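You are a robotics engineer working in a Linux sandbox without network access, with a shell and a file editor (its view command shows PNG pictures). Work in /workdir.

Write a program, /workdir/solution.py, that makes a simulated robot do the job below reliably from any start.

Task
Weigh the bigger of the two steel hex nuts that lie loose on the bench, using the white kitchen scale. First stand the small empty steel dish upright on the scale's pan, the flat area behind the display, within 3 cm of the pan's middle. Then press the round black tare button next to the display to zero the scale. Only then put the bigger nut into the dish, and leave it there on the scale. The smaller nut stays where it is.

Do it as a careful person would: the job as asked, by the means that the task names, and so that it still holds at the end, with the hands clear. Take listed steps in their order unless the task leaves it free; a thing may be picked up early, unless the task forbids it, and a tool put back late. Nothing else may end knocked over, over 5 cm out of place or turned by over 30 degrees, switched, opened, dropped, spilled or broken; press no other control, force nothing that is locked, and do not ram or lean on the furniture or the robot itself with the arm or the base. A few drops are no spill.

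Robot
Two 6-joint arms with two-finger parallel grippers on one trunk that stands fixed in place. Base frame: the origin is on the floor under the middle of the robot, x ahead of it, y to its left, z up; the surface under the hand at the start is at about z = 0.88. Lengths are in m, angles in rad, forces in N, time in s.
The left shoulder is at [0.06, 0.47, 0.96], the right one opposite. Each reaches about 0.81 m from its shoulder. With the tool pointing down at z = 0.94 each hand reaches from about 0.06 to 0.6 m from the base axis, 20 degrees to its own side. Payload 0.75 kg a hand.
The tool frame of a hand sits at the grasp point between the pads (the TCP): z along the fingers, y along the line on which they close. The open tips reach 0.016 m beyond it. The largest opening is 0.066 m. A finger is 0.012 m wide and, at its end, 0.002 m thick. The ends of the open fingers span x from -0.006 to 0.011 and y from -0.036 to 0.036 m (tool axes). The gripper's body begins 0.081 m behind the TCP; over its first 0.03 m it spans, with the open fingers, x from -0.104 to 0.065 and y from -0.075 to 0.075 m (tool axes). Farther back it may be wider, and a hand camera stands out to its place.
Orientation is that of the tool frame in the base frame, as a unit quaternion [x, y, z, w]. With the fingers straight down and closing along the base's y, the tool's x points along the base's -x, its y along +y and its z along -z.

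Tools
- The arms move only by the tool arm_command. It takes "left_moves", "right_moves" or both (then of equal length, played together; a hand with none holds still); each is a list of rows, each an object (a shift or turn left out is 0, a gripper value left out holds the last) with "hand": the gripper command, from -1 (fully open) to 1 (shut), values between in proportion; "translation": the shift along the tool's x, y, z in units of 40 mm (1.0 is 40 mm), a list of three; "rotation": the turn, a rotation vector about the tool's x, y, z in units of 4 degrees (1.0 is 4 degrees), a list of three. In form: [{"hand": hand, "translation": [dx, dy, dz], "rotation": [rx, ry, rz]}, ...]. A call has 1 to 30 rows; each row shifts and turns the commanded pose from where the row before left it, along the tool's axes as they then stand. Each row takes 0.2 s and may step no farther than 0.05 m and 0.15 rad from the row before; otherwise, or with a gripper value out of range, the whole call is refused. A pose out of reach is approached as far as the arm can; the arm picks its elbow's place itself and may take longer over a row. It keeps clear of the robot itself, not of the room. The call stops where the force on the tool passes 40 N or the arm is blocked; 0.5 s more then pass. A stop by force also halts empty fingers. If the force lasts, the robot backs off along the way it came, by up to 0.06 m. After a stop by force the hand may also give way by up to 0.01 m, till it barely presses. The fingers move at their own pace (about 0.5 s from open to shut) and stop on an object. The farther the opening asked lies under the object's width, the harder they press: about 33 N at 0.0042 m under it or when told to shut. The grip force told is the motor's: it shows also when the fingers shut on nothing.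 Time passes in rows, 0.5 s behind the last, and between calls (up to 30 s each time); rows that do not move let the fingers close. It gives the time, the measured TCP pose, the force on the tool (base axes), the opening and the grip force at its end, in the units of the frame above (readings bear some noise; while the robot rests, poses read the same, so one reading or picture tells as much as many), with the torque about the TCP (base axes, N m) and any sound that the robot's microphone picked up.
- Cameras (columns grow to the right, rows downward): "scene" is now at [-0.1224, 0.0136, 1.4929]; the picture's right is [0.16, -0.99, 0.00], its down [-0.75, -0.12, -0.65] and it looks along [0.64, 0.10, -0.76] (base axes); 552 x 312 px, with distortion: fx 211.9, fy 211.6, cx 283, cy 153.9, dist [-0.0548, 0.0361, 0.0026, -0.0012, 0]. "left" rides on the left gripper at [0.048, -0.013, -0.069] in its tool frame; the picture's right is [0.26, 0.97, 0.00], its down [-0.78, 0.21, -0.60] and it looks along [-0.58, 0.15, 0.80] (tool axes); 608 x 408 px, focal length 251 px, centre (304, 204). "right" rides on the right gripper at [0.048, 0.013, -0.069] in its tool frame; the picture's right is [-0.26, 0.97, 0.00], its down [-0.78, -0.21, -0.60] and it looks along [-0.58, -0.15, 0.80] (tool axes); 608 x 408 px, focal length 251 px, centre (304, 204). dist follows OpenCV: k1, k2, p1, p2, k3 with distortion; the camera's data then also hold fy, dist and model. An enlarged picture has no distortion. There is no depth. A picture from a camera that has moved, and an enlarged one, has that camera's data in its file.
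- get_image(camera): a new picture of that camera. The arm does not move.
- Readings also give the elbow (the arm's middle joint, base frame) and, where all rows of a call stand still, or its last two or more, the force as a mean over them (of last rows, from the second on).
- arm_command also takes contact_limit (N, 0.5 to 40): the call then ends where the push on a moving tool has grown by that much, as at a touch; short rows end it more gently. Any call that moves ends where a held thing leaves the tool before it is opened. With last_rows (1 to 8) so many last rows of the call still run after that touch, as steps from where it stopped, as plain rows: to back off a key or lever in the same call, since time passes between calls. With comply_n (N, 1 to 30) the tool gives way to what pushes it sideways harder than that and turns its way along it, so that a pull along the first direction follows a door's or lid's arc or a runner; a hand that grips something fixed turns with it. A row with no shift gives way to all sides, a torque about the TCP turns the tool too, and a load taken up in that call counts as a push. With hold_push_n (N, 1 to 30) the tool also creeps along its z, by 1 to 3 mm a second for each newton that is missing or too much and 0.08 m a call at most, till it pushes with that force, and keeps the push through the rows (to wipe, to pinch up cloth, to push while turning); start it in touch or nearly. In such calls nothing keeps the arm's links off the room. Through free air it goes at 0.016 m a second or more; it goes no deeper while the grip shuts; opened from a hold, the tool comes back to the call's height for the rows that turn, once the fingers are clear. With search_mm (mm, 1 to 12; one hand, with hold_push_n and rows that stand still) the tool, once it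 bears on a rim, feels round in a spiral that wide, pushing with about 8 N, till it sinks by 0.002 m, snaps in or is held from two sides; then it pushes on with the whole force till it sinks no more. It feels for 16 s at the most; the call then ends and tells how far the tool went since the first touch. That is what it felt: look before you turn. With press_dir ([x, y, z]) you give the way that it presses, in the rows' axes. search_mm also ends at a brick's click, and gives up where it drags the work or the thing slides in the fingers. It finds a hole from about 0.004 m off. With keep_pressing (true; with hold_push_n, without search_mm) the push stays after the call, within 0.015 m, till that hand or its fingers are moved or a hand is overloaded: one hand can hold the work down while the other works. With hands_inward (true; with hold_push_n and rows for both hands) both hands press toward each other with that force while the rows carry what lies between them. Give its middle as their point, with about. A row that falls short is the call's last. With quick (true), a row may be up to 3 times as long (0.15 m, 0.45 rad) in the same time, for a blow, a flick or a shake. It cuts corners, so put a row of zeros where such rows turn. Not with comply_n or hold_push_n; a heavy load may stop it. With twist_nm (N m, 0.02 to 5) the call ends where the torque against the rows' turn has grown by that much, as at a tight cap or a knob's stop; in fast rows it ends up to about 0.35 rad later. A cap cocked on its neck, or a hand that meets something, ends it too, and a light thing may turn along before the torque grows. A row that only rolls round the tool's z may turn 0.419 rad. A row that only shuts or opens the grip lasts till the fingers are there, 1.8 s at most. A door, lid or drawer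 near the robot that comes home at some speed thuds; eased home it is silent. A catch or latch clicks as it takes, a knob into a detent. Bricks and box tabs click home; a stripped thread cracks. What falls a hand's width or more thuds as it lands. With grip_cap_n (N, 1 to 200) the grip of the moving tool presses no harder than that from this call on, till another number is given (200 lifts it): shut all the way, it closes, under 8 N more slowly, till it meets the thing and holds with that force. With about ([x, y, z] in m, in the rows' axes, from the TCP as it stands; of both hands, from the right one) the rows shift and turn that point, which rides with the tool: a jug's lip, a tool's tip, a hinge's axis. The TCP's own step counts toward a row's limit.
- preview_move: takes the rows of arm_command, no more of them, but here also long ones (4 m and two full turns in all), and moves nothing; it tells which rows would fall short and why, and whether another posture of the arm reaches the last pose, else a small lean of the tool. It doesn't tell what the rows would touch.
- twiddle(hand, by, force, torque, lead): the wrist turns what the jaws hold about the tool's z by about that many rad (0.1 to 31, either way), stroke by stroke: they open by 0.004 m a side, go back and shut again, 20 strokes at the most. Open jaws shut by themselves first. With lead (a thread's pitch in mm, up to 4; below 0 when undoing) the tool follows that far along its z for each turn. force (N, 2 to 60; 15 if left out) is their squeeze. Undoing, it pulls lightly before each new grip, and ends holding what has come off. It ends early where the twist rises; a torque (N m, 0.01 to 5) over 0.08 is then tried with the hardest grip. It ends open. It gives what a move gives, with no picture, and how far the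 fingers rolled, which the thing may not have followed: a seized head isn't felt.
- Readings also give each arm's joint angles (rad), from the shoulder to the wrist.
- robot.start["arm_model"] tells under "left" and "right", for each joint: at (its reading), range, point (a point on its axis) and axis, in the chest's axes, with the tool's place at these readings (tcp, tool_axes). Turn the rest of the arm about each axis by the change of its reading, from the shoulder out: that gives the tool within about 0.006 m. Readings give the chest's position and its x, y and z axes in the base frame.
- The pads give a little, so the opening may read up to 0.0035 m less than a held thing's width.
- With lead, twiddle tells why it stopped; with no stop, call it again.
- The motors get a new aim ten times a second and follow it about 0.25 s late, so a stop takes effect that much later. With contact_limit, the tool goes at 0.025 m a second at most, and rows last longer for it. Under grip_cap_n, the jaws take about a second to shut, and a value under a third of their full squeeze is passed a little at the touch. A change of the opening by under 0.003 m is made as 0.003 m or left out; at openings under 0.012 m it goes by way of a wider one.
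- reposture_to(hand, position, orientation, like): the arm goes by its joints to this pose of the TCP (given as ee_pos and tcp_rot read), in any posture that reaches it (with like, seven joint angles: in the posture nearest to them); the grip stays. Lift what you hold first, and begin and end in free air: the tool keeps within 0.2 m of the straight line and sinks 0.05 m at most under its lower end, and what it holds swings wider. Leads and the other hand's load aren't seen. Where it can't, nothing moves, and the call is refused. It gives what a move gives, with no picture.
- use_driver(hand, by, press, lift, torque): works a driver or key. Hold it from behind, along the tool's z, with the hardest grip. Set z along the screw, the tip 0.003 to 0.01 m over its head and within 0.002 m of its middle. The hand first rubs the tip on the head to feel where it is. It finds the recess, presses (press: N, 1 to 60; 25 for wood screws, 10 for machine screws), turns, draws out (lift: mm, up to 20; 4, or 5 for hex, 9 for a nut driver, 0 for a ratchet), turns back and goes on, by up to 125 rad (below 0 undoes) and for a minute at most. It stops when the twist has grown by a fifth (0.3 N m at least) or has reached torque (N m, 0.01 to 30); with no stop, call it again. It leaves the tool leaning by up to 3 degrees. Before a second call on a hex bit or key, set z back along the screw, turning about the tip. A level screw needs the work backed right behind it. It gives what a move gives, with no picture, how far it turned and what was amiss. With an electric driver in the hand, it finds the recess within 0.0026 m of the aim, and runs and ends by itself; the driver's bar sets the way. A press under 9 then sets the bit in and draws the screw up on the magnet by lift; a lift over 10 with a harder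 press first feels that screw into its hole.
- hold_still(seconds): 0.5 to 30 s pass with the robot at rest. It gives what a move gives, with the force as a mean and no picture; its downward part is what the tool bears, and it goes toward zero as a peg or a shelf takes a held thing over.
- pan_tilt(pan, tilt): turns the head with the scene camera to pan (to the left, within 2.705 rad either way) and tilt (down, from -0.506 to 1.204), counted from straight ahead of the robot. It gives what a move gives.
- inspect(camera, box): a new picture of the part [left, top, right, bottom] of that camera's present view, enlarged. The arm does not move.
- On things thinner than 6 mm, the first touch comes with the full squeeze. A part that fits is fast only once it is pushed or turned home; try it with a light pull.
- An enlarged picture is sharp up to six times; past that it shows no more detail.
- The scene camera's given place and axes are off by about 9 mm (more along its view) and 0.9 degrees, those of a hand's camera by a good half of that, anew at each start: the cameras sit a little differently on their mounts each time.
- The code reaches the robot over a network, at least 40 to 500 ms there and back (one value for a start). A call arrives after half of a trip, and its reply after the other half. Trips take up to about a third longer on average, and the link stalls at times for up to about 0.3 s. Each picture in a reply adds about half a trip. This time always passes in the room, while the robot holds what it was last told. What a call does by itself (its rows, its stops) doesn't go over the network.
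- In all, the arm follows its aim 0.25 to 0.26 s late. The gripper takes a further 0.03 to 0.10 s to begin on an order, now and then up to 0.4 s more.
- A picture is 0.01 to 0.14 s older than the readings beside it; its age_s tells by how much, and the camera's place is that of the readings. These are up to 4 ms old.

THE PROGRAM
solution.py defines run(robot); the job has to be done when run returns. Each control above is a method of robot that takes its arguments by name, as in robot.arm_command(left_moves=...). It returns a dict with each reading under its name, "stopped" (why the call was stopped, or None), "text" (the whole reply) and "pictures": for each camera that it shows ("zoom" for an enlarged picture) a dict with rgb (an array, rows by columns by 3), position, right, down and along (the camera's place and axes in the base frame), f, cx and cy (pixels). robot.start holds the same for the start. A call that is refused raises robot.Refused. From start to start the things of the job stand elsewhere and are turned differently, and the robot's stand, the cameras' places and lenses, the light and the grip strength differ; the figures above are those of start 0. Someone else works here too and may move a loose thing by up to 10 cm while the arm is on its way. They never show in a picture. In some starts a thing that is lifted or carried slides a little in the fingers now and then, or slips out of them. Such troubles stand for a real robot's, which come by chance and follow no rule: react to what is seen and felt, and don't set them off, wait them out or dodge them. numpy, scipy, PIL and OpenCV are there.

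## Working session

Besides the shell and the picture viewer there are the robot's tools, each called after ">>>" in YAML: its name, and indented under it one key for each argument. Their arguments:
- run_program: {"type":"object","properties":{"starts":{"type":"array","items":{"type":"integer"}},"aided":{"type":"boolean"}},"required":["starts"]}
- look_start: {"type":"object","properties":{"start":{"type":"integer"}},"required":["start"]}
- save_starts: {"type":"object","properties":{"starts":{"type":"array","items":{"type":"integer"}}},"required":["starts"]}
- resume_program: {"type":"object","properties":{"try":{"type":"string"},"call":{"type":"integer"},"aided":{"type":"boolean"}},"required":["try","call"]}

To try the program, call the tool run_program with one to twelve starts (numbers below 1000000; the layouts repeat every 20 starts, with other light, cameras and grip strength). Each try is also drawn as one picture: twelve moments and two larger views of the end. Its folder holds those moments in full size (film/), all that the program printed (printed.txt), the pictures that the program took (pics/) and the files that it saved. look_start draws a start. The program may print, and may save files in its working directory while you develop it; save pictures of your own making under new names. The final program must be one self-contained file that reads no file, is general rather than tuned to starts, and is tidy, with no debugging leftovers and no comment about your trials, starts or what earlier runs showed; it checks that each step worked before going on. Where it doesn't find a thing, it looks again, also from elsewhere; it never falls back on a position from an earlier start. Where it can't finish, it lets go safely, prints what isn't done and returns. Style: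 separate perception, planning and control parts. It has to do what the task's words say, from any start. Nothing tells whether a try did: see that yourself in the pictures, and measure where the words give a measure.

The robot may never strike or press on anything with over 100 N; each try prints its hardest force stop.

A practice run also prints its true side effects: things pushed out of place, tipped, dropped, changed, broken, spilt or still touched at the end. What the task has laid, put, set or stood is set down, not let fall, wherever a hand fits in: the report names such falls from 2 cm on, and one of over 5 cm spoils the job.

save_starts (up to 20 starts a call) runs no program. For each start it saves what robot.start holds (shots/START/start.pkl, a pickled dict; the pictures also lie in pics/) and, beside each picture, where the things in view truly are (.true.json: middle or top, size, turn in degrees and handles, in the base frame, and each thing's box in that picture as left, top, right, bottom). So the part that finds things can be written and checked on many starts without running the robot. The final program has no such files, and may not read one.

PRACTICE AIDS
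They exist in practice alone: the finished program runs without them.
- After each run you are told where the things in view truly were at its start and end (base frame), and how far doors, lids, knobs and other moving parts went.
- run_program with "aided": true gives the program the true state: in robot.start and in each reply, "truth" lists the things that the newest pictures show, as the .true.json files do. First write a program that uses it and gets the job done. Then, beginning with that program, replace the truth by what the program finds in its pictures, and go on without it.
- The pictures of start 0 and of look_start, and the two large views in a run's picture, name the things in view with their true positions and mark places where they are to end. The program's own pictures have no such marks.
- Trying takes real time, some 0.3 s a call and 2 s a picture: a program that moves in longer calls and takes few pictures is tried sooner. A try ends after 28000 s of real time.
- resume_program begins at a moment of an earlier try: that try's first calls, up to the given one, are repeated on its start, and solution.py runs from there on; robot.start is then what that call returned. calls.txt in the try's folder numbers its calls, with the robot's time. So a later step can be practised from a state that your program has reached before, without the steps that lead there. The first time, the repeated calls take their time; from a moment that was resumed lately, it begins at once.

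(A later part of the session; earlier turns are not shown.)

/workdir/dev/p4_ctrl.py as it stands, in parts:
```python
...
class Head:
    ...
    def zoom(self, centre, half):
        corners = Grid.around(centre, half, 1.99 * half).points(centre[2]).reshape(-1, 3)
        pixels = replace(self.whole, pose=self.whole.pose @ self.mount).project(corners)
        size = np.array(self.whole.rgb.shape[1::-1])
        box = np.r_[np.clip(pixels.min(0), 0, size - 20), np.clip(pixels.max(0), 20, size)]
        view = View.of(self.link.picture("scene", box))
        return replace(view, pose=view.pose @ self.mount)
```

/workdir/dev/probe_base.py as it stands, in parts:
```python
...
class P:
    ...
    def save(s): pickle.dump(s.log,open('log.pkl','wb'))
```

>>> run_program:
  starts: [100,101,102,103,104,105,106,107,108,109]

```text
start 100: the program ran to its end; ended at 94 s after 71 calls; force stops 0; side effects: none; picture: runs/023_start100/film.png
truly, at the start (base frame, m): grit dish middle [0.406, -0.219, 0.898], turned 94.0 degrees; kitchen scale pan top [0.408, 0.01, 0.898], turned -90.0 degrees; kitchen scale tare button middle [0.304, -0.045, 0.899], slid to -0.0 (shut 0.0, open 0.002); m-sixteen hex nut middle [0.437, 0.3, 0.886], turned -4.0 degrees; kitchen scale middle [0.39, 0.01, 0.889], turned -90.0 degrees; m-ten hex nut middle [0.41, 0.26, 0.884], turned -90.0 degrees; right wire nail middle [0.56, 0.105, 0.926], slid to 0.0 (shut 0.0, open 0.016); nailed rail middle [0.56, 0.14, 0.897], turned -90.0 degrees; right wood screw middle [0.56, 0.27, 0.925], slid to -0.0 (shut 0.0, open 0.018); plywood feeder base middle [0.57, -0.26, 0.886], turned -87.0 degrees; mesh vent frame middle [0.595, -0.06, 0.889], turned -92.0 degrees; beech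 peg middle [0.64, 0.14, 0.926], slid to 0.0 (shut 0.0, open 0.014); screwed cleat middle [0.56, 0.31, 0.897], turned -90.0 degrees; pegged joint middle [0.64, 0.14, 0.9], turned -90.0 degrees; beech makers plaque middle [0.56, -0.42, 0.887], turned -93.0 degrees
truly, at the end (base frame, m): grit dish middle [0.41, 0.011, 0.916], turned 86.0 degrees; kitchen scale pan top [0.408, 0.01, 0.898], turned -90.0 degrees; kitchen scale tare button middle [0.304, -0.045, 0.899], slid to -0.0 (shut 0.0, open 0.002); m-sixteen hex nut middle [0.413, 0.005, 0.908], turned 1.0 degrees; m-ten hex nut middle [0.41, 0.26, 0.884], turned -90.0 degrees; screwed cleat middle [0.56, 0.31, 0.897], turned -90.0 degrees; beech makers plaque middle [0.56, -0.42, 0.887], turned -93.0 degrees; plywood feeder base middle [0.57, -0.26, 0.886], turned -87.0 degrees; nailed rail middle [0.56, 0.14, 0.897], turned -90.0 degrees; old batten middle [0.635, 0.31, 0.897], turned -90.0 degrees; rough spare door middle [0.585, 0.51, 0.886], turned -88.0 degrees; rough ramp board middle [0.38, -0.67, 0.889], turned 0.0 degrees; kitchen scale middle [0.39, 0.01, 0.889], turned -90.0 degrees; glue gun switch middle [0.704, -0.31, 0.921], turned to -0.0 degrees (shut 0.0, open 60.0); pegged joint middle [0.64, 0.14, 0.9], turned -90.0 degrees; oak sample middle [0.61, -0.59, 0.892], turned 0.0 degrees
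truly, parts that move: kitchen scale tare button slides from 0 (shut) to 2 (open) mm: -0 at the start, -0 to 2 on the way, -0 at the end; right wire nail slides from 0 (shut) to 16 (open) mm: 0 at the start, 0 to 0 on the way, 0 at the end; right wood screw slides from 0 (shut) to 18 (open) mm: -0 at the start, -0 to -0 on the way, -0 at the end; beech peg slides from 0 (shut) to 14 (open) mm: 0 at the start, 0 to 0 on the way, 0 at the end; left wood screw slides from 0 (shut) to 18 (open) mm: -0 at the start, -0 to -0 on the way, -0 at the end; left wire nail slides from 0 (shut) to 16 (open) mm: 0 at the start, 0 to 0 on the way, 0 at the end; glue gun switch turns from 0 (shut) to 60 (open) degrees: -0 at the start, -0 to -0 on the way, -0 at the end; glue gun trigger slides from 0 (shut) to 14 (open) mm: -0 at the start, -0 to -0 on the way, -0 at the end
Done: the bigger nut lies in the dish on the tared scale.

start 101: the program ran to its end; ended at 97 s after 81 calls; force stops 0; side effects: none; picture: runs/023_start101/film.png
truly, at the start (base frame, m): grit dish middle [0.342, -0.248, 0.898], turned -60.0 degrees; kitchen scale pan top [0.358, 0.06, 0.898], turned -90.0 degrees; kitchen scale tare button middle [0.254, 0.005, 0.899], slid to -0.0 (shut 0.0, open 0.002); m-sixteen hex nut middle [0.348, 0.209, 0.886], turned 33.0 degrees; kitchen scale middle [0.34, 0.06, 0.889], turned -90.0 degrees; right wire nail middle [0.51, 0.155, 0.926], slid to 0.0 (shut 0.0, open 0.016); left wire nail middle [0.51, 0.225, 0.926], slid to 0.0 (shut 0.0, open 0.016); m-ten hex nut middle [0.36, 0.31, 0.884], turned -90.0 degrees; nailed rail middle [0.51, 0.19, 0.897], turned -90.0 degrees; plywood feeder base middle [0.52, -0.21, 0.886],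 turned -87.0 degrees; mesh vent frame middle [0.545, -0.01, 0.889], turned -92.0 degrees; beech peg middle [0.59, 0.19, 0.926], slid to 0.0 (shut 0.0, open 0.014); pegged joint middle [0.59, 0.19, 0.9], turned -90.0 degrees; beech makers plaque middle [0.51, -0.37, 0.887], turned -93.0 degrees; screwed cleat middle [0.51, 0.36, 0.897], turned -90.0 degrees; staple gun lever middle [0.698, 0.007, 0.996], turned to -0.0 degrees (shut 0.0, open 20.0)
truly, at the end (base frame, m): grit dish middle [0.354, 0.068, 0.916], turned -60.0 degrees; kitchen scale pan top [0.358, 0.06, 0.898], turned -90.0 degrees; kitchen scale tare button middle [0.254, 0.005, 0.899], slid to -0.0 (shut 0.0, open 0.002); m-sixteen hex nut middle [0.354, 0.066, 0.908], turned 15.0 degrees; m-ten hex nut middle [0.36, 0.31, 0.884], turned -90.0 degrees; screwed cleat middle [0.51, 0.36, 0.897], turned -90.0 degrees; beech makers plaque middle [0.51, -0.37, 0.887], turned -93.0 degrees; nailed rail middle [0.51, 0.19, 0.897], turned -90.0 degrees; plywood feeder base middle [0.52, -0.21, 0.886], turned -87.0 degrees; old batten middle [0.585, 0.36, 0.897], turned -90.0 degrees; rough ramp board middle [0.33, -0.62, 0.889], turned 0.0 degrees; kitchen scale middle [0.34, 0.06, 0.889], turned -90.0 degrees; pegged joint middle [0.59, 0.19, 0.9], turned -90.0 degrees; oak sample middle [0.56, -0.54, 0.892], turned 0.0 degrees; rough spare door middle [0.535, 0.56, 0.886], turned -88.0 degrees; glue gun switch middle [0.654, -0.26, 0.921], turned to -0.0 degrees (shut 0.0, open 60.0)
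truly, parts that move: kitchen scale tare button slides from 0 (shut) to 2 (open) mm: -0 at the start, -0 to 2 on the way, -0 at the end; right wire nail slides from 0 (shut) to 16 (open) mm: 0 at the start, 0 to 0 on the way, 0 at the end; left wire nail slides from 0 (shut) to 16 (open) mm: 0 at the start, 0 to 0 on the way, 0 at the end; beech peg slides from 0 (shut) to 14 (open) mm: 0 at the start, 0 to 0 on the way, 0 at the end; staple gun lever turns from 0 (shut) to 20 (open) degrees: -0 at the start, -0 to -0 on the way, -0 at the end; right wood screw slides from 0 (shut) to 18 (open) mm: -0 at the start, -0 to -0 on the way, -0 at the end; left wood screw slides from 0 (shut) to 18 (open) mm: -0 at the start, -0 to -0 on the way, -0 at the end; glue gun switch turns from 0 (shut) to 60 (open) degrees: -0 at the start, -0 to -0 on the way, -0 at the end
Looking again: the dish is no longer where it was.
Done: the bigger nut lies in the dish on the tared scale.

start 102: the program ran to its end; ended at 82 s after 69 calls; force stops 0; side effects: none; picture: runs/023_start102/film.png
truly, at the start (base frame, m): grit dish middle [0.311, -0.253, 0.898], turned -113.0 degrees; kitchen scale pan top [0.358, 0.06, 0.898], turned -90.0 degrees; kitchen scale tare button middle [0.254, 0.005, 0.899], slid to -0.0 (shut 0.0, open 0.002); m-sixteen hex nut middle [0.251, 0.201, 0.886], turned -7.0 degrees; kitchen scale middle [0.34, 0.06, 0.889], turned -90.0 degrees; plywood feeder base middle [0.52, -0.21, 0.886], turned -87.0 degrees; right wire nail middle [0.51, 0.155, 0.926], slid to 0.0 (shut 0.0, open 0.016); left wire nail middle [0.51, 0.225, 0.926], slid to 0.0 (shut 0.0, open 0.016); m-ten hex nut middle [0.36, 0.31, 0.884], turned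 -90.0 degrees; nailed rail middle [0.51, 0.19, 0.897], turned -90.0 degrees; mesh vent frame middle [0.545, -0.01, 0.889], turned -92.0 degrees; beech makers plaque middle [0.51, -0.37, 0.887], turned -93.0 degrees; beech peg middle [0.59, 0.19, 0.926], slid to 0.0 (shut 0.0, open 0.014); right wood screw middle [0.51, 0.32, 0.925], slid to -0.0 (shut 0.0, open 0.018); pegged joint middle [0.59, 0.19, 0.9], turned -90.0 degrees; glue gun switch middle [0.654, -0.26, 0.921], turned to -0.0 degrees (shut 0.0, open 60.0)
truly, at the end (base frame, m): grit dish middle [0.358, 0.061, 0.916], turned -109.0 degrees; kitchen scale pan top [0.358, 0.06, 0.898], turned -90.0 degrees; kitchen scale tare button middle [0.254, 0.005, 0.899], slid to -0.0 (shut 0.0, open 0.002); m-sixteen hex nut middle [0.358, 0.06, 0.908], turned 0.0 degrees; m-ten hex nut middle [0.36, 0.31, 0.884], turned -90.0 degrees; screwed cleat middle [0.51, 0.36, 0.897], turned -90.0 degrees; beech makers plaque middle [0.51, -0.37, 0.887], turned -93.0 degrees; nailed rail middle [0.51, 0.19, 0.897], turned -90.0 degrees; plywood feeder base middle [0.52, -0.21, 0.886], turned -87.0 degrees; old batten middle [0.585, 0.36, 0.897], turned -90.0 degrees; pegged joint middle [0.59, 0.19, 0.9], turned -90.0 degrees; kitchen scale middle [0.34, 0.06, 0.889], turned -90.0 degrees; rough spare door middle [0.535, 0.56, 0.886], turned -88.0 degrees; rough ramp board middle [0.33, -0.62, 0.889], turned 0.0 degrees; glue gun switch middle [0.654, -0.26, 0.921], turned to -0.0 degrees (shut 0.0, open 60.0); oak sample middle [0.56, -0.54, 0.892], turned 0.0 degrees
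truly, parts that move: kitchen scale tare button slides from 0 (shut) to 2 (open) mm: -0 at the start, -0 to 2 on the way, -0 at the end; right wire nail slides from 0 (shut) to 16 (open) mm: 0 at the start, 0 to 0 on the way, 0 at the end; left wire nail slides from 0 (shut) to 16 (open) mm: 0 at the start, 0 to 0 on the way, 0 at the end; beech peg slides from 0 (shut) to 14 (open) mm: 0 at the start, 0 to 0 on the way, 0 at the end; right wood screw slides from 0 (shut) to 18 (open) mm: -0 at the start, -0 to -0 on the way, -0 at the end; glue gun switch turns from 0 (shut) to 60 (open) degrees: -0 at the start, -0 to -0 on the way, -0 at the end; old screw slides from 0 (shut) to 18 (open) mm: 18 at the start, 18 to 18 on the way, 18 at the end; left wood screw slides from 0 (shut) to 18 (open) mm: -0 at the start, -0 to -0 on the way, -0 at the end
Done: the bigger nut lies in the dish on the tared scale.

start 103: the program ran to its end; ended at 141 s after 105 calls; force stops 0; side effects: none; picture: runs/023_start103/film.png
truly, at the start (base frame, m): grit dish middle [0.365, -0.18, 0.898], turned 73.0 degrees; kitchen scale pan top [0.358, 0.06, 0.898], turned -90.0 degrees; kitchen scale tare button middle [0.254, 0.005, 0.899], slid to -0.0 (shut 0.0, open 0.002); m-sixteen hex nut middle [0.377, 0.182, 0.886], turned -129.0 degrees; kitchen scale middle [0.34, 0.06, 0.889], turned -90.0 degrees; right wire nail middle [0.51, 0.155, 0.926], slid to 0.0 (shut 0.0, open 0.016); plywood feeder base middle [0.52, -0.21, 0.886], turned -87.0 degrees; left wire nail middle [0.51, 0.225, 0.926], slid to 0.0 (shut 0.0, open 0.016); nailed rail middle [0.51, 0.19, 0.897], turned -90.0 degrees; m-ten hex nut middle [0.36, 0.31, 0.884], turned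 -90.0 degrees; mesh vent frame middle [0.545, -0.01, 0.889], turned -92.0 degrees; beech makers plaque middle [0.51, -0.37, 0.887], turned -93.0 degrees; beech peg middle [0.59, 0.19, 0.926], slid to 0.0 (shut 0.0, open 0.014); pegged joint middle [0.59, 0.19, 0.9], turned -90.0 degrees; glue gun switch middle [0.654, -0.26, 0.921], turned to -0.0 degrees (shut 0.0, open 60.0); screwed cleat middle [0.51, 0.36, 0.897], turned -90.0 degrees
truly, at the end (base frame, m): grit dish middle [0.357, 0.061, 0.916], turned 49.0 degrees; kitchen scale pan top [0.358, 0.06, 0.898], turned -90.0 degrees; kitchen scale tare button middle [0.254, 0.005, 0.899], slid to -0.0 (shut 0.0, open 0.002); m-sixteen hex nut middle [0.356, 0.059, 0.908], turned -120.0 degrees; m-ten hex nut middle [0.36, 0.31, 0.884], turned -90.0 degrees; screwed cleat middle [0.51, 0.36, 0.897], turned -90.0 degrees; beech makers plaque middle [0.51, -0.37, 0.887], turned -93.0 degrees; nailed rail middle [0.51, 0.19, 0.897], turned -90.0 degrees; plywood feeder base middle [0.52, -0.21, 0.886], turned -87.0 degrees; old batten middle [0.585, 0.36, 0.897], turned -90.0 degrees; rough ramp board middle [0.33, -0.62, 0.889], turned 0.0 degrees; kitchen scale middle [0.34, 0.06, 0.889], turned -90.0 degrees; pegged joint middle [0.59, 0.19, 0.9], turned -90.0 degrees; oak sample middle [0.56, -0.54, 0.892], turned 0.0 degrees; rough spare door middle [0.535, 0.56, 0.886], turned -88.0 degrees; glue gun switch middle [0.654, -0.26, 0.921], turned to -0.0 degrees (shut 0.0, open 60.0)
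truly, parts that move: kitchen scale tare button slides from 0 (shut) to 2 (open) mm: -0 at the start, -0 to 2 on the way, -0 at the end; right wire nail slides from 0 (shut) to 16 (open) mm: 0 at the start, 0 to 0 on the way, 0 at the end; left wire nail slides from 0 (shut) to 16 (open) mm: 0 at the start, 0 to 0 on the way, 0 at the end; beech peg slides from 0 (shut) to 14 (open) mm: 0 at the start, 0 to 0 on the way, 0 at the end; glue gun switch turns from 0 (shut) to 60 (open) degrees: -0 at the start, -0 to -0 on the way, -0 at the end; left wood screw slides from 0 (shut) to 18 (open) mm: -0 at the start, -0 to -0 on the way, -0 at the end; right wood screw slides from 0 (shut) to 18 (open) mm: -0 at the start, -0 to -0 on the way, -0 at the end; glue gun trigger slides from 0 (shut) to 14 (open) mm: -0 at the start, -0 to -0 on the way, -0 at the end
Done: the bigger nut lies in the dish on the tared scale.

start 104: the program ran to its end; ended at 83 s after 73 calls; force stops 0; side effects: none; picture: runs/023_start104/film.png
truly, at the start (base frame, m): grit dish middle [0.422, -0.095, 0.898], turned 168.0 degrees; kitchen scale pan top [0.408, 0.11, 0.898], turned -90.0 degrees; kitchen scale tare button middle [0.304, 0.055, 0.899], slid to -0.0 (shut 0.0, open 0.002); m-sixteen hex nut middle [0.367, 0.34, 0.886], turned -62.0 degrees; kitchen scale middle [0.39, 0.11, 0.889], turned -90.0 degrees; right wire nail middle [0.56, 0.205, 0.926], slid to 0.0 (shut 0.0, open 0.016); left wire nail middle [0.56, 0.275, 0.926], slid to 0.0 (shut 0.0, open 0.016); nailed rail middle [0.56, 0.24, 0.897], turned -90.0 degrees; right wood screw middle [0.56, 0.37, 0.925], slid to -0.0 (shut 0.0, open 0.018); plywood feeder base middle [0.57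, -0.16, 0.886], turned -87.0 degrees; beech peg middle [0.64, 0.24, 0.926], slid to 0.0 (shut 0.0, open 0.014); mesh vent frame middle [0.595, 0.04, 0.889], turned -92.0 degrees; screwed cleat middle [0.56, 0.41, 0.897], turned -90.0 degrees; pegged joint middle [0.64, 0.24, 0.9], turned -90.0 degrees; beech makers plaque middle [0.56, -0.32, 0.887], turned -93.0 degrees; old batten middle [0.635, 0.41, 0.897], turned -90.0 degrees
truly, at the end (base frame, m): grit dish middle [0.405, 0.108, 0.916], turned 150.0 degrees; kitchen scale pan top [0.408, 0.11, 0.898], turned -90.0 degrees; m-sixteen hex nut middle [0.406, 0.107, 0.908], turned -90.0 degrees; rough ramp board middle [0.38, -0.57, 0.889], turned 0.0 degrees; beech makers plaque middle [0.56, -0.32, 0.887], turned -93.0 degrees; kitchen scale middle [0.39, 0.11, 0.889], turned -90.0 degrees; screwed cleat middle [0.56, 0.41, 0.897], turned -90.0 degrees; nailed rail middle [0.56, 0.24, 0.897], turned -90.0 degrees; beech peg middle [0.64, 0.24, 0.926], slid to 0.0 (shut 0.0, open 0.014); plywood feeder base middle [0.57, -0.16, 0.886], turned -87.0 degrees; oak sample middle [0.61, -0.49, 0.892], turned 0.0 degrees; old batten middle [0.635, 0.41, 0.897], turned -90.0 degrees; pegged joint middle [0.64, 0.24, 0.9], turned -90.0 degrees; ash sample middle [0.61, -0.57, 0.892], turned 0.0 degrees
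truly, parts that move: kitchen scale tare button slides from 0 (shut) to 2 (open) mm: -0 at the start, -0 to 2 on the way, -0 at the end; right wire nail slides from 0 (shut) to 16 (open) mm: 0 at the start, 0 to 0 on the way, 0 at the end; left wire nail slides from 0 (shut) to 16 (open) mm: 0 at the start, 0 to 0 on the way, 0 at the end; right wood screw slides from 0 (shut) to 18 (open) mm: -0 at the start, -0 to -0 on the way, -0 at the end; beech peg slides from 0 (shut) to 14 (open) mm: 0 at the start, 0 to 0 on the way, 0 at the end; left wood screw slides from 0 (shut) to 18 (open) mm: -0 at the start, -0 to -0 on the way, -0 at the end; glue gun switch turns from 0 (shut) to 60 (open) degrees: -0 at the start, -0 to -0 on the way, -0 at the end; staple gun lever turns from 0 (shut) to 20 (open) degrees: -0 at the start, -0 to -0 on the way, -0 at the end
Done: the bigger nut lies in the dish on the tared scale.

start 105: the program ran to its end; ended at 89 s after 70 calls; force stops 0; side effects: none; picture: runs/023_start105/film.png
truly, at the start (base frame, m): grit dish middle [0.469, -0.171, 0.898], turned -82.0 degrees; kitchen scale pan top [0.458, 0.01, 0.898], turned -90.0 degrees; kitchen scale tare button middle [0.354, -0.045, 0.899], slid to -0.0 (shut 0.0, open 0.002); m-sixteen hex nut middle [0.347, 0.179, 0.886], turned 176.0 degrees; kitchen scale middle [0.44, 0.01, 0.889], turned -90.0 degrees; m-ten hex nut middle [0.46, 0.26, 0.884], turned -90.0 degrees; plywood feeder base middle [0.62, -0.26, 0.886], turned -87.0 degrees; mesh vent frame middle [0.645, -0.06, 0.889], turned -92.0 degrees; nailed rail middle [0.61, 0.14, 0.897], turned -90.0 degrees; right wood screw middle [0.61, 0.27, 0.925], slid to -0.0 (shut 0.0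, open 0.018); beech makers plaque middle [0.61, -0.42, 0.887], turned -93.0 degrees
truly, at the end (base frame, m): grit dish middle [0.457, 0.012, 0.916], turned -94.0 degrees; kitchen scale pan top [0.458, 0.01, 0.898], turned -90.0 degrees; kitchen scale tare button middle [0.354, -0.045, 0.899], slid to -0.0 (shut 0.0, open 0.002); m-sixteen hex nut middle [0.465, 0.002, 0.908], turned -180.0 degrees; m-ten hex nut middle [0.46, 0.26, 0.884], turned -90.0 degrees; screwed cleat middle [0.61, 0.31, 0.897], turned -90.0 degrees; beech makers plaque middle [0.61, -0.42, 0.887], turned -93.0 degrees; plywood feeder base middle [0.62, -0.26, 0.886], turned -87.0 degrees; nailed rail middle [0.61, 0.14, 0.897], turned -90.0 degrees; rough ramp board middle [0.43, -0.67, 0.889], turned 0.0 degrees; kitchen scale middle [0.44, 0.01, 0.889], turned -90.0 degrees; rough spare door middle [0.635, 0.51, 0.886], turned -88.0 degrees; old batten middle [0.685, 0.31, 0.897], turned -90.0 degrees
truly, parts that move: kitchen scale tare button slides from 0 (shut) to 2 (open) mm: -0 at the start, -0 to 2 on the way, -0 at the end; right wood screw slides from 0 (shut) to 18 (open) mm: -0 at the start, -0 to -0 on the way, -0 at the end; left wood screw slides from 0 (shut) to 18 (open) mm: -0 at the start, -0 to -0 on the way, -0 at the end; left wire nail slides from 0 (shut) to 16 (open) mm: 0 at the start, 0 to 0 on the way, 0 at the end; glue gun switch turns from 0 (shut) to 60 (open) degrees: -0 at the start, -0 to -0 on the way, -0 at the end; glue gun trigger slides from 0 (shut) to 14 (open) mm: -0 at the start, -0 to -0 on the way, -0 at the end; staple gun lever turns from 0 (shut) to 20 (open) degrees: -0 at the start, -0 to -0 on the way, -0 at the end; right wire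 nail slides from 0 (shut) to 16 (open) mm: 0 at the start, 0 to 0 on the way, 0 at the end
Done: the bigger nut lies in the dish on the tared scale.

start 106: the program ran to its end; ended at 103 s after 82 calls; force stops 0; side effects: none; picture: runs/023_start106/film.png
truly, at the start (base frame, m): grit dish middle [0.299, -0.137, 0.898], turned 58.0 degrees; kitchen scale pan top [0.408, 0.06, 0.898], turned -90.0 degrees; kitchen scale tare button middle [0.304, 0.005, 0.899], slid to -0.0 (shut 0.0, open 0.002); m-sixteen hex nut middle [0.271, 0.251, 0.886], turned -160.0 degrees; kitchen scale middle [0.39, 0.06, 0.889], turned -90.0 degrees; m-ten hex nut middle [0.41, 0.31, 0.884], turned -90.0 degrees; right wire nail middle [0.56, 0.155, 0.926], slid to 0.0 (shut 0.0, open 0.016); left wire nail middle [0.56, 0.225, 0.926], slid to 0.0 (shut 0.0, open 0.016); nailed rail middle [0.56, 0.19, 0.897], turned -90.0 degrees; right wood screw middle [0.56, 0.32, 0.925], slid to -0.0 (shut 0.0, open 0.018); plywood feeder base middle [0.57, -0.21, 0.886], turned -87.0 degrees; mesh vent frame middle [0.595, -0.01, 0.889], turned -92.0 degrees; beech peg middle [0.64, 0.19, 0.926], slid to 0.0 (shut 0.0, open 0.014); pegged joint middle [0.64, 0.19, 0.9], turned -90.0 degrees; screwed cleat middle [0.56, 0.36, 0.897], turned -90.0 degrees; left wood screw middle [0.56, 0.4, 0.925], slid to -0.0 (shut 0.0, open 0.018)
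truly, at the end (base frame, m): grit dish middle [0.411, 0.06, 0.916], turned 46.0 degrees; kitchen scale pan top [0.408, 0.06, 0.898], turned -90.0 degrees; m-sixteen hex nut middle [0.413, 0.057, 0.908], turned -164.0 degrees; screwed cleat middle [0.56, 0.36, 0.897], turned -90.0 degrees; beech makers plaque middle [0.56, -0.37, 0.887], turned -93.0 degrees; right wire nail middle [0.56, 0.155, 0.926], slid to 0.0 (shut 0.0, open 0.016); plywood feeder base middle [0.57, -0.21, 0.886], turned -87.0 degrees; nailed rail middle [0.56, 0.19, 0.897], turned -90.0 degrees; kitchen scale middle [0.39, 0.06, 0.889], turned -90.0 degrees; rough ramp board middle [0.38, -0.62, 0.889], turned 0.0 degrees; old batten middle [0.635, 0.36, 0.897], turned -90.0 degrees; rough spare door middle [0.585, 0.56, 0.886], turned -88.0 degrees; pegged joint middle [0.64, 0.19, 0.9], turned -90.0 degrees; oak sample middle [0.61, -0.54, 0.892], turned 0.0 degrees
truly, parts that move: kitchen scale tare button slides from 0 (shut) to 2 (open) mm: -0 at the start, -0 to 2 on the way, -0 at the end; right wire nail slides from 0 (shut) to 16 (open) mm: 0 at the start, 0 to 0 on the way, 0 at the end; left wire nail slides from 0 (shut) to 16 (open) mm: 0 at the start, 0 to 0 on the way, 0 at the end; right wood screw slides from 0 (shut) to 18 (open) mm: -0 at the start, -0 to -0 on the way, -0 at the end; beech peg slides from 0 (shut) to 14 (open) mm: 0 at the start, 0 to 0 on the way, 0 at the end; left wood screw slides from 0 (shut) to 18 (open) mm: -0 at the start, -0 to -0 on the way, -0 at the end; top right bench drawer slides from 0 (shut) to 421 (open) mm: 0 at the start, 0 to 0 on the way, 0 at the end; glue gun switch turns from 0 (shut) to 60 (open) degrees: -0 at the start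, -0 to -0 on the way, -0 at the end
Looking again: the dish is no longer where it was.
Done: the bigger nut lies in the dish on the tared scale.

start 107: the program ran to its end; ended at 99 s after 83 calls; force stops 0; side effects: none; picture: runs/023_start107/film.png
truly, at the start (base frame, m): grit dish middle [0.327, -0.235, 0.898], turned -136.0 degrees; kitchen scale pan top [0.408, 0.06, 0.898], turned -90.0 degrees; kitchen scale tare button middle [0.304, 0.005, 0.899], slid to -0.0 (shut 0.0, open 0.002); m-sixteen hex nut middle [0.352, 0.213, 0.886], turned 176.0 degrees; kitchen scale middle [0.39, 0.06, 0.889], turned -90.0 degrees; m-ten hex nut middle [0.41, 0.31, 0.884], turned -90.0 degrees; nailed rail middle [0.56, 0.19, 0.897], turned -90.0 degrees; plywood feeder base middle [0.57, -0.21, 0.886], turned -87.0 degrees; mesh vent frame middle [0.595, -0.01, 0.889], turned -92.0 degrees; right wood screw middle [0.56, 0.32, 0.925], slid to -0.0 (shut 0.0, open 0.018); beech peg middle [0.64, 0.19, 0.926], slid to 0.0 (shut 0.0, open 0.014); pegged joint middle [0.64, 0.19, 0.9], turned -90.0 degrees; beech makers plaque middle [0.56, -0.37, 0.887], turned -93.0 degrees; screwed cleat middle [0.56, 0.36, 0.897], turned -90.0 degrees
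truly, at the end (base frame, m): grit dish middle [0.409, 0.066, 0.916], turned -135.0 degrees; kitchen scale pan top [0.408, 0.06, 0.898], turned -90.0 degrees; kitchen scale tare button middle [0.304, 0.005, 0.899], slid to -0.0 (shut 0.0, open 0.002); m-sixteen hex nut middle [0.413, 0.061, 0.908], turned -165.0 degrees; m-ten hex nut middle [0.41, 0.31, 0.884], turned -90.0 degrees; screwed cleat middle [0.56, 0.36, 0.897], turned -90.0 degrees; beech makers plaque middle [0.56, -0.37, 0.887], turned -93.0 degrees; right wire nail middle [0.56, 0.155, 0.926], slid to 0.0 (shut 0.0, open 0.016); nailed rail middle [0.56, 0.19, 0.897], turned -90.0 degrees; plywood feeder base middle [0.57, -0.21, 0.886], turned -87.0 degrees; kitchen scale middle [0.39, 0.06, 0.889], turned -90.0 degrees; rough ramp board middle [0.38, -0.62, 0.889], turned 0.0 degrees; old batten middle [0.635, 0.36, 0.897], turned -90.0 degrees; beech peg middle [0.64, 0.19, 0.926], slid to 0.0 (shut 0.0, open 0.014); pegged joint middle [0.64, 0.19, 0.9], turned -90.0 degrees; rough spare door middle [0.585, 0.56, 0.886], turned -88.0 degrees
truly, parts that move: kitchen scale tare button slides from 0 (shut) to 2 (open) mm: -0 at the start, -0 to 2 on the way, -0 at the end; right wood screw slides from 0 (shut) to 18 (open) mm: -0 at the start, -0 to -0 on the way, -0 at the end; beech peg slides from 0 (shut) to 14 (open) mm: 0 at the start, 0 to 0 on the way, 0 at the end; left wire nail slides from 0 (shut) to 16 (open) mm: 0 at the start, 0 to 0 on the way, 0 at the end; right wire nail slides from 0 (shut) to 16 (open) mm: 0 at the start, 0 to 0 on the way, 0 at the end; left wood screw slides from 0 (shut) to 18 (open) mm: -0 at the start, -0 to -0 on the way, -0 at the end; top right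 bench drawer slides from 0 (shut) to 421 (open) mm: 0 at the start, 0 to 0 on the way, 0 at the end; glue gun switch turns from 0 (shut) to 60 (open) degrees: -0 at the start, -0 to -0 on the way, -0 at the end
Looking again: the dish is no longer where it was.
Done: the bigger nut lies in the dish on the tared scale.

start 108: the program ran to its end; ended at 94 s after 73 calls; force stops 0; side effects: none; picture: runs/023_start108/film.png
truly, at the start (base frame, m): grit dish middle [0.393, -0.181, 0.898], turned -104.0 degrees; kitchen scale pan top [0.358, 0.01, 0.898], turned -90.0 degrees; kitchen scale tare button middle [0.254, -0.045, 0.899], slid to -0.0 (shut 0.0, open 0.002); m-sixteen hex nut middle [0.234, 0.192, 0.886], turned -135.0 degrees; kitchen scale middle [0.34, 0.01, 0.889], turned -90.0 degrees; right wire nail middle [0.51, 0.105, 0.926], slid to 0.0 (shut 0.0, open 0.016); m-ten hex nut middle [0.36, 0.26, 0.884], turned -90.0 degrees; left wire nail middle [0.51, 0.175, 0.926], slid to 0.0 (shut 0.0, open 0.016); plywood feeder base middle [0.52, -0.26, 0.886], turned -87.0 degrees; nailed rail middle [0.51, 0.14, 0.897], turned -90.0 degrees; mesh vent frame middle [0.545, -0.06, 0.889], turned -92.0 degrees; beech peg middle [0.59, 0.14, 0.926], slid to 0.0 (shut 0.0, open 0.014); pegged joint middle [0.59, 0.14, 0.9], turned -90.0 degrees; beech makers plaque middle [0.51, -0.42, 0.887], turned -93.0 degrees; screwed cleat middle [0.51, 0.31, 0.897], turned -90.0 degrees; glue gun switch middle [0.654, -0.31, 0.921], turned to -0.0 degrees (shut 0.0, open 60.0)
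truly, at the end (base frame, m): grit dish middle [0.363, 0.01, 0.916], turned -104.0 degrees; kitchen scale pan top [0.358, 0.01, 0.898], turned -90.0 degrees; kitchen scale tare button middle [0.254, -0.045, 0.899], slid to -0.0 (shut 0.0, open 0.002); m-sixteen hex nut middle [0.363, 0.002, 0.908], turned -120.0 degrees; m-ten hex nut middle [0.36, 0.26, 0.884], turned -90.0 degrees; screwed cleat middle [0.51, 0.31, 0.897], turned -90.0 degrees; beech makers plaque middle [0.51, -0.42, 0.887], turned -93.0 degrees; plywood feeder base middle [0.52, -0.26, 0.886], turned -87.0 degrees; old batten middle [0.585, 0.31, 0.897], turned -90.0 degrees; nailed rail middle [0.51, 0.14, 0.897], turned -90.0 degrees; right wire nail middle [0.51, 0.105, 0.926], slid to 0.0 (shut 0.0, open 0.016); rough spare door middle [0.535, 0.51, 0.886], turned -88.0 degrees; glue gun switch middle [0.654, -0.31, 0.921], turned to -0.0 degrees (shut 0.0, open 60.0); pegged joint middle [0.59, 0.14, 0.9], turned -90.0 degrees; rough ramp board middle [0.33, -0.67, 0.889], turned 0.0 degrees; oak sample middle [0.56, -0.59, 0.892], turned 0.0 degrees
truly, parts that move: kitchen scale tare button slides from 0 (shut) to 2 (open) mm: -0 at the start, -0 to 0.9 on the way, -0 at the end; right wire nail slides from 0 (shut) to 16 (open) mm: 0 at the start, 0 to 0 on the way, 0 at the end; left wire nail slides from 0 (shut) to 16 (open) mm: 0 at the start, 0 to 0 on the way, 0 at the end; beech peg slides from 0 (shut) to 14 (open) mm: 0 at the start, 0 to 0 on the way, 0 at the end; glue gun switch turns from 0 (shut) to 60 (open) degrees: -0 at the start, -0 to -0 on the way, -0 at the end; left wood screw slides from 0 (shut) to 18 (open) mm: -0 at the start, -0 to -0 on the way, -0 at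 the end; right wood screw slides from 0 (shut) to 18 (open) mm: -0 at the start, -0 to -0 on the way, -0 at the end; glue gun trigger slides from 0 (shut) to 14 (open) mm: -0 at the start, -0 to -0 on the way, -0 at the end
Done: the bigger nut lies in the dish on the tared scale.

start 109: the program ran to its end; ended at 90 s after 72 calls; force stops 0; side effects: none; picture: runs/023_start109/film.png
truly, at the start (base frame, m): grit dish middle [0.376, -0.147, 0.898], turned 150.0 degrees; kitchen scale pan top [0.408, 0.06, 0.898], turned -90.0 degrees; kitchen scale tare button middle [0.304, 0.005, 0.899], slid to -0.0 (shut 0.0, open 0.002); m-sixteen hex nut middle [0.341, 0.205, 0.886], turned 119.0 degrees; kitchen scale middle [0.39, 0.06, 0.889], turned -90.0 degrees; m-ten hex nut middle [0.41, 0.31, 0.884], turned -90.0 degrees; right wire nail middle [0.56, 0.155, 0.926], slid to 0.0 (shut 0.0, open 0.016); nailed rail middle [0.56, 0.19, 0.897], turned -90.0 degrees; mesh vent frame middle [0.595, -0.01, 0.889], turned -92.0 degrees; plywood feeder base middle [0.57, -0.21, 0.886], turned -87.0 degrees; right wood screw middle [0.56, 0.32, 0.925], slid to -0.0 (shut 0.0, open 0.018); beech peg middle [0.64, 0.19, 0.926], slid to 0.0 (shut 0.0, open 0.014); pegged joint middle [0.64, 0.19, 0.9], turned -90.0 degrees; screwed cleat middle [0.56, 0.36, 0.897], turned -90.0 degrees
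truly, at the end (base frame, m): grit dish middle [0.41, 0.063, 0.916], turned 135.0 degrees; kitchen scale pan top [0.408, 0.06, 0.898], turned -90.0 degrees; kitchen scale tare button middle [0.304, 0.005, 0.899], slid to -0.0 (shut 0.0, open 0.002); m-sixteen hex nut middle [0.41, 0.061, 0.908], turned 121.0 degrees; m-ten hex nut middle [0.41, 0.31, 0.884], turned -90.0 degrees; screwed cleat middle [0.56, 0.36, 0.897], turned -90.0 degrees; beech makers plaque middle [0.56, -0.37, 0.887], turned -93.0 degrees; right wire nail middle [0.56, 0.155, 0.926], slid to 0.0 (shut 0.0, open 0.016); nailed rail middle [0.56, 0.19, 0.897], turned -90.0 degrees; rough ramp board middle [0.38, -0.62, 0.889], turned 0.0 degrees; plywood feeder base middle [0.57, -0.21, 0.886], turned -87.0 degrees; kitchen scale middle [0.39, 0.06, 0.889], turned -90.0 degrees; old batten middle [0.635, 0.36, 0.897], turned -90.0 degrees; rough spare door middle [0.585, 0.56, 0.886], turned -88.0 degrees; pegged joint middle [0.64, 0.19, 0.9], turned -90.0 degrees; oak sample middle [0.61, -0.54, 0.892], turned 0.0 degrees
truly, parts that move: kitchen scale tare button slides from 0 (shut) to 2 (open) mm: -0 at the start, -0 to 2 on the way, -0 at the end; right wire nail slides from 0 (shut) to 16 (open) mm: 0 at the start, 0 to 0 on the way, 0 at the end; right wood screw slides from 0 (shut) to 18 (open) mm: -0 at the start, -0 to -0 on the way, -0 at the end; beech peg slides from 0 (shut) to 14 (open) mm: 0 at the start, 0 to 0 on the way, 0 at the end; left wood screw slides from 0 (shut) to 18 (open) mm: -0 at the start, -0 to -0 on the way, -0 at the end; glue gun switch turns from 0 (shut) to 60 (open) degrees: -0 at the start, -0 to -0 on the way, -0 at the end; glue gun trigger slides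 from 0 (shut) to 14 (open) mm: -0 at the start, -0 to -0 on the way, -0 at the end; top right bench drawer slides from 0 (shut) to 421 (open) mm: 0 at the start, 0 to 0 on the way, 0 at the end
Done: the bigger nut lies in the dish on the tared scale.
```

View /workdir/runs/023_start108/film.png

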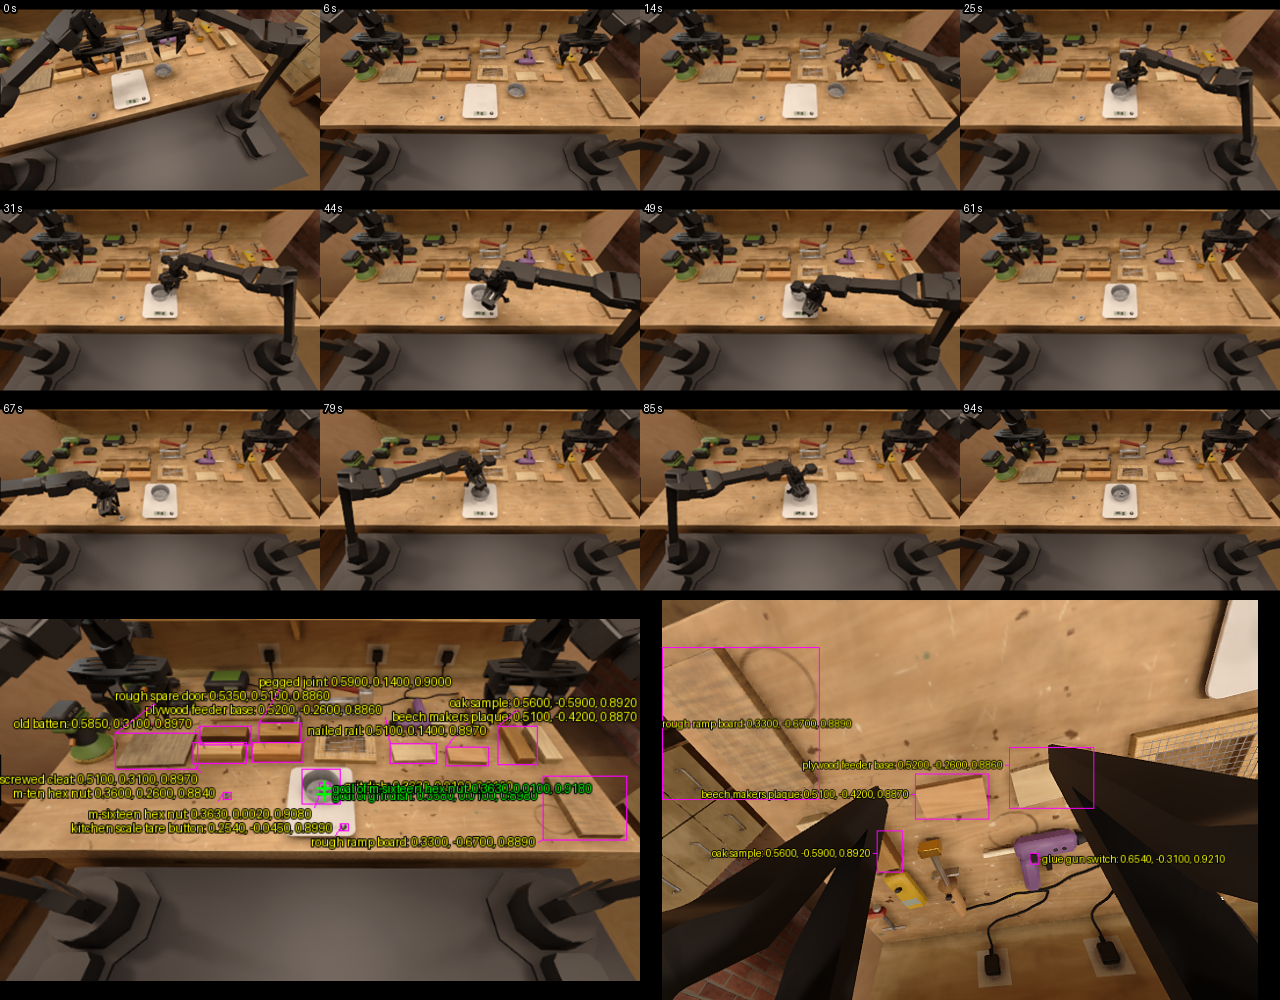

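```bash
cd /workdir/runs && cut -c1-200 023_start103/calls.txt; ls 023_start103 023_start103/pics | head -120
```

```text
1 2.9 s arm_command
2 5.0 s arm_command
3 6.3 s pan_tilt
4 6.5 s get_image
5 6.9 s inspect
6 7.2 s inspect
7 7.5 s inspect
8 7.9 s inspect
9 8.3 s get_image
10 8.8 s get_image
11 9.8 s inspect
12 10.6 s inspect
13 14.2 s arm_command
14 14.5 s get_image
15 16.2 s arm_command
16 16.4 s get_image
17 18.7 s arm_command
18 20.0 s arm_command
19 21.5 s arm_command
20 21.7 s get_image
21 26.1 s arm_command
22 26.3 s get_image
23 26.7 s inspect
24 28.2 s arm_command
25 30.5 s arm_command
26 31.8 s arm_command
27 34.5 s arm_command
28 38.0 s arm_command
29 38.2 s inspect
30 38.5 s inspect
31 38.9 s inspect
32 39.2 s inspect
33 40.1 s inspect
34 41.0 s inspect
35 46.4 s arm_command
36 46.6 s get_image
37 48.3 s arm_command
38 48.5 s get_image
39 50.4 s arm_command
40 52.7 s arm_command
41 55.5 s arm_command
42 59.2 s arm_command
43 59.4 s inspect
44 59.7 s inspect
45 60.1 s inspect
46 60.4 s inspect
47 61.3 s inspect
48 62.1 s inspect
49 67.0 s arm_command
50 67.2 s get_image
51 68.9 s arm_command
52 69.1 s get_image
53 71.2 s arm_command
54 72.6 s arm_command
55 73.9 s arm_command
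56 74.1 s get_image
57 76.0 s arm_command
58 76.2 s get_image
59 76.6 s inspect
60 78.0 s arm_command
61 80.4 s arm_command
62 81.7 s arm_command
63 84.4 s arm_command
64 88.1 s arm_command
65 88.3 s inspect
66 88.6 s inspect
67 88.9 s inspect
68 89.3 s inspect
69 90.2 s inspect
70 91.0 s inspect
71 96.2 s arm_command
72 96.4 s get_image
73 98.2 s arm_command
74 98.3 s get_image
75 100.2 s arm_command
76 102.5 s arm_command
77 105.2 s arm_command
78 108.8 s arm_command
79 109.0 s inspect
80 109.3 s inspect
81 109.6 s inspect
82 109.9 s inspect
83 110.8 s inspect
84 111.6 s inspect
85 116.5 s arm_command
86 116.7 s get_image
87 118.4 s arm_command
88 118.6 s get_image
89 120.7 s arm_command
90 122.0 s arm_command
91 124.3 s arm_command
92 124.5 s get_image
93 127.1 s arm_command
94 127.3 s get_image
95 129.3 s arm_command
96 131.6 s arm_command
97 132.7 s arm_command
98 135.4 s arm_command
99 138.5 s arm_command
100 138.7 s inspect
101 139.0 s inspect
102 139.3 s inspect
103 139.7 s inspect
104 140.5 s inspect
105 141.3 s inspect
023_start103:
calls.txt
film
film.png
pics
printed.txt
solution.py

023_start103/pics:
000_left.json
000_left.png
000_right.json
000_right.png
000_scene.json
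000_scene.png
005_scene.json
005_scene.png
006_zoom.json
006_zoom.png
007_zoom.json
007_zoom.png
008_zoom.json
008_zoom.png
009_zoom.json
009_zoom.png
010_left.json
010_left.png
011_right.json
011_right.png
012_zoom.json
012_zoom.png
013_zoom.json
013_zoom.png
016_right.json
016_right.png
018_right.json
018_right.png
023_right.json
023_right.png
026_right.json
026_right.png
027_zoom.json
027_zoom.png
035_zoom.json
035_zoom.png
036_zoom.json
036_zoom.png
037_zoom.json
037_zoom.png
038_zoom.json
038_zoom.png
039_zoom.json
039_zoom.png
040_zoom.json
040_zoom.png
043_right.json
043_right.png
045_right.json
045_right.png
052_zoom.json
052_zoom.png
053_zoom.json
053_zoom.png
054_zoom.json
054_zoom.png
055_zoom.json
055_zoom.png
056_zoom.json
056_zoom.png
057_zoom.json
057_zoom.png
060_left.json
060_left.png
062_left.json
062_left.png
067_left.json
067_left.png
069_left.json
069_left.png
070_zoom.json
070_zoom.png
078_zoom.json
078_zoom.png
079_zoom.json
079_zoom.png
080_zoom.json
080_zoom.png
081_zoom.json
081_zoom.png
082_zoom.json
082_zoom.png
084_zoom.json
084_zoom.png
087_left.json
087_left.png
089_left.json
089_left.png
096_zoom.json
096_zoom.png
097_zoom.json
097_zoom.png
098_zoom.json
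098_zoom.png
099_zoom.json
099_zoom.png
100_zoom.json
100_zoom.png
101_zoom.json
101_zoom.png
104_left.json
104_left.png
106_left.json
106_left.png
111_left.json
111_left.png
113_left.json
113_left.png
121_zoom.json
121_zoom.png
122_zoom.json
```

```bash
cd /workdir/dev && python - <<'E'
from PIL import Image, ImageDraw
import glob
def sheet(files,out,w=420,cols=3):
    ims=[]
    for f in files:
        im=Image.open(f).convert('RGB'); h=int(im.height*w/im.width); im=im.resize((w,h)); ImageDraw.Draw(im).text((4,4),f.split('/')[-3][4:]+' '+f.split('/')[-1],fill=(255,255,0)); ims.append(im)
    H=max(i.height for i in ims); rows=(len(ims)+cols-1)//cols
    S=Image.new('RGB',(w*cols,H*rows))
    for k,im in enumerate(ims): S.paste(im,((k%cols)*w,(k//cols)*H))
    S.save(out)
p='../runs/023_start103/pics/'
z=sorted(glob.glob('../runs/023_start108/pics/*zoom.png'))
print([x.split('/')[-1] for x in z])
sheet([p+x for x in ('038_zoom.png','043_right.png','045_right.png','055_zoom.png','081_zoom.png','099_zoom.png')]+[z[-15],z[-9],z[-3]],'a.png')
E
```

```text
['006_zoom.png', '007_zoom.png', '008_zoom.png', '009_zoom.png', '012_zoom.png', '013_zoom.png', '028_zoom.png', '036_zoom.png', '037_zoom.png', '038_zoom.png', '039_zoom.png', '040_zoom.png', '041_zoom.png', '055_zoom.png', '056_zoom.png', '057_zoom.png', '058_zoom.png', '059_zoom.png', '061_zoom.png', '083_zoom.png', '084_zoom.png', '085_zoom.png', '086_zoom.png', '087_zoom.png', '088_zoom.png']
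```

View /workdir/dev/a.png

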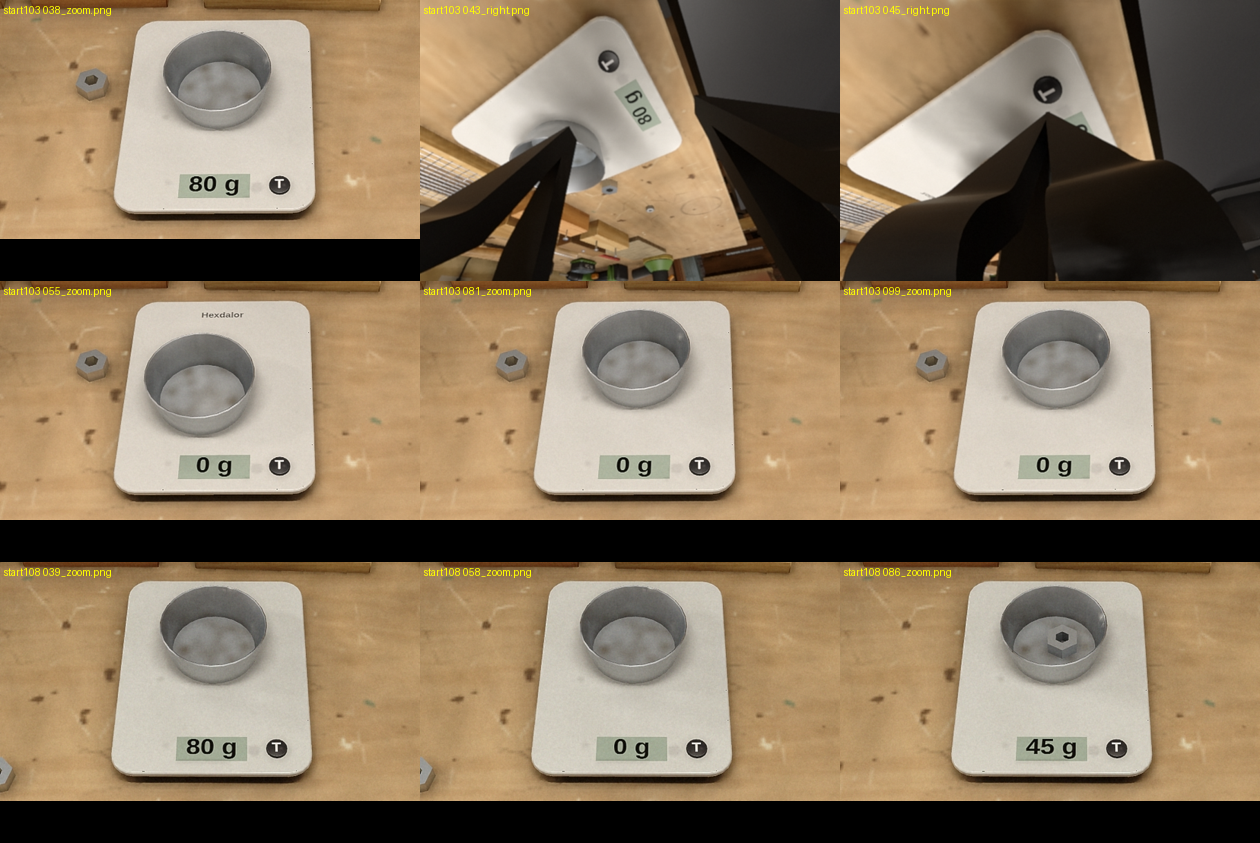

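```bash
cd /workdir/dev && cat t23.py | head -60; ls ../runs/023_start103/film; python - <<'E'
from PIL import Image
p='../runs/023_start103/pics/'
a=Image.open(p+'043_right.png');b=Image.open(p+'045_right.png')
S=Image.new('RGB',(a.width*2,a.height));S.paste(a,(0,0));S.paste(b,(a.width,0));S.save('a.png')
E
```

```text
from replay import *
import sys
for r in sys.argv[1:]:
    print('==',r); replay(r,verb=1)
00_0s.png
01_7s.png
02_20s.png
03_32s.png
04_46s.png
05_59s.png
06_78s.png
07_90s.png
08_103s.png
09_117s.png
10_132s.png
11_141s.png
```

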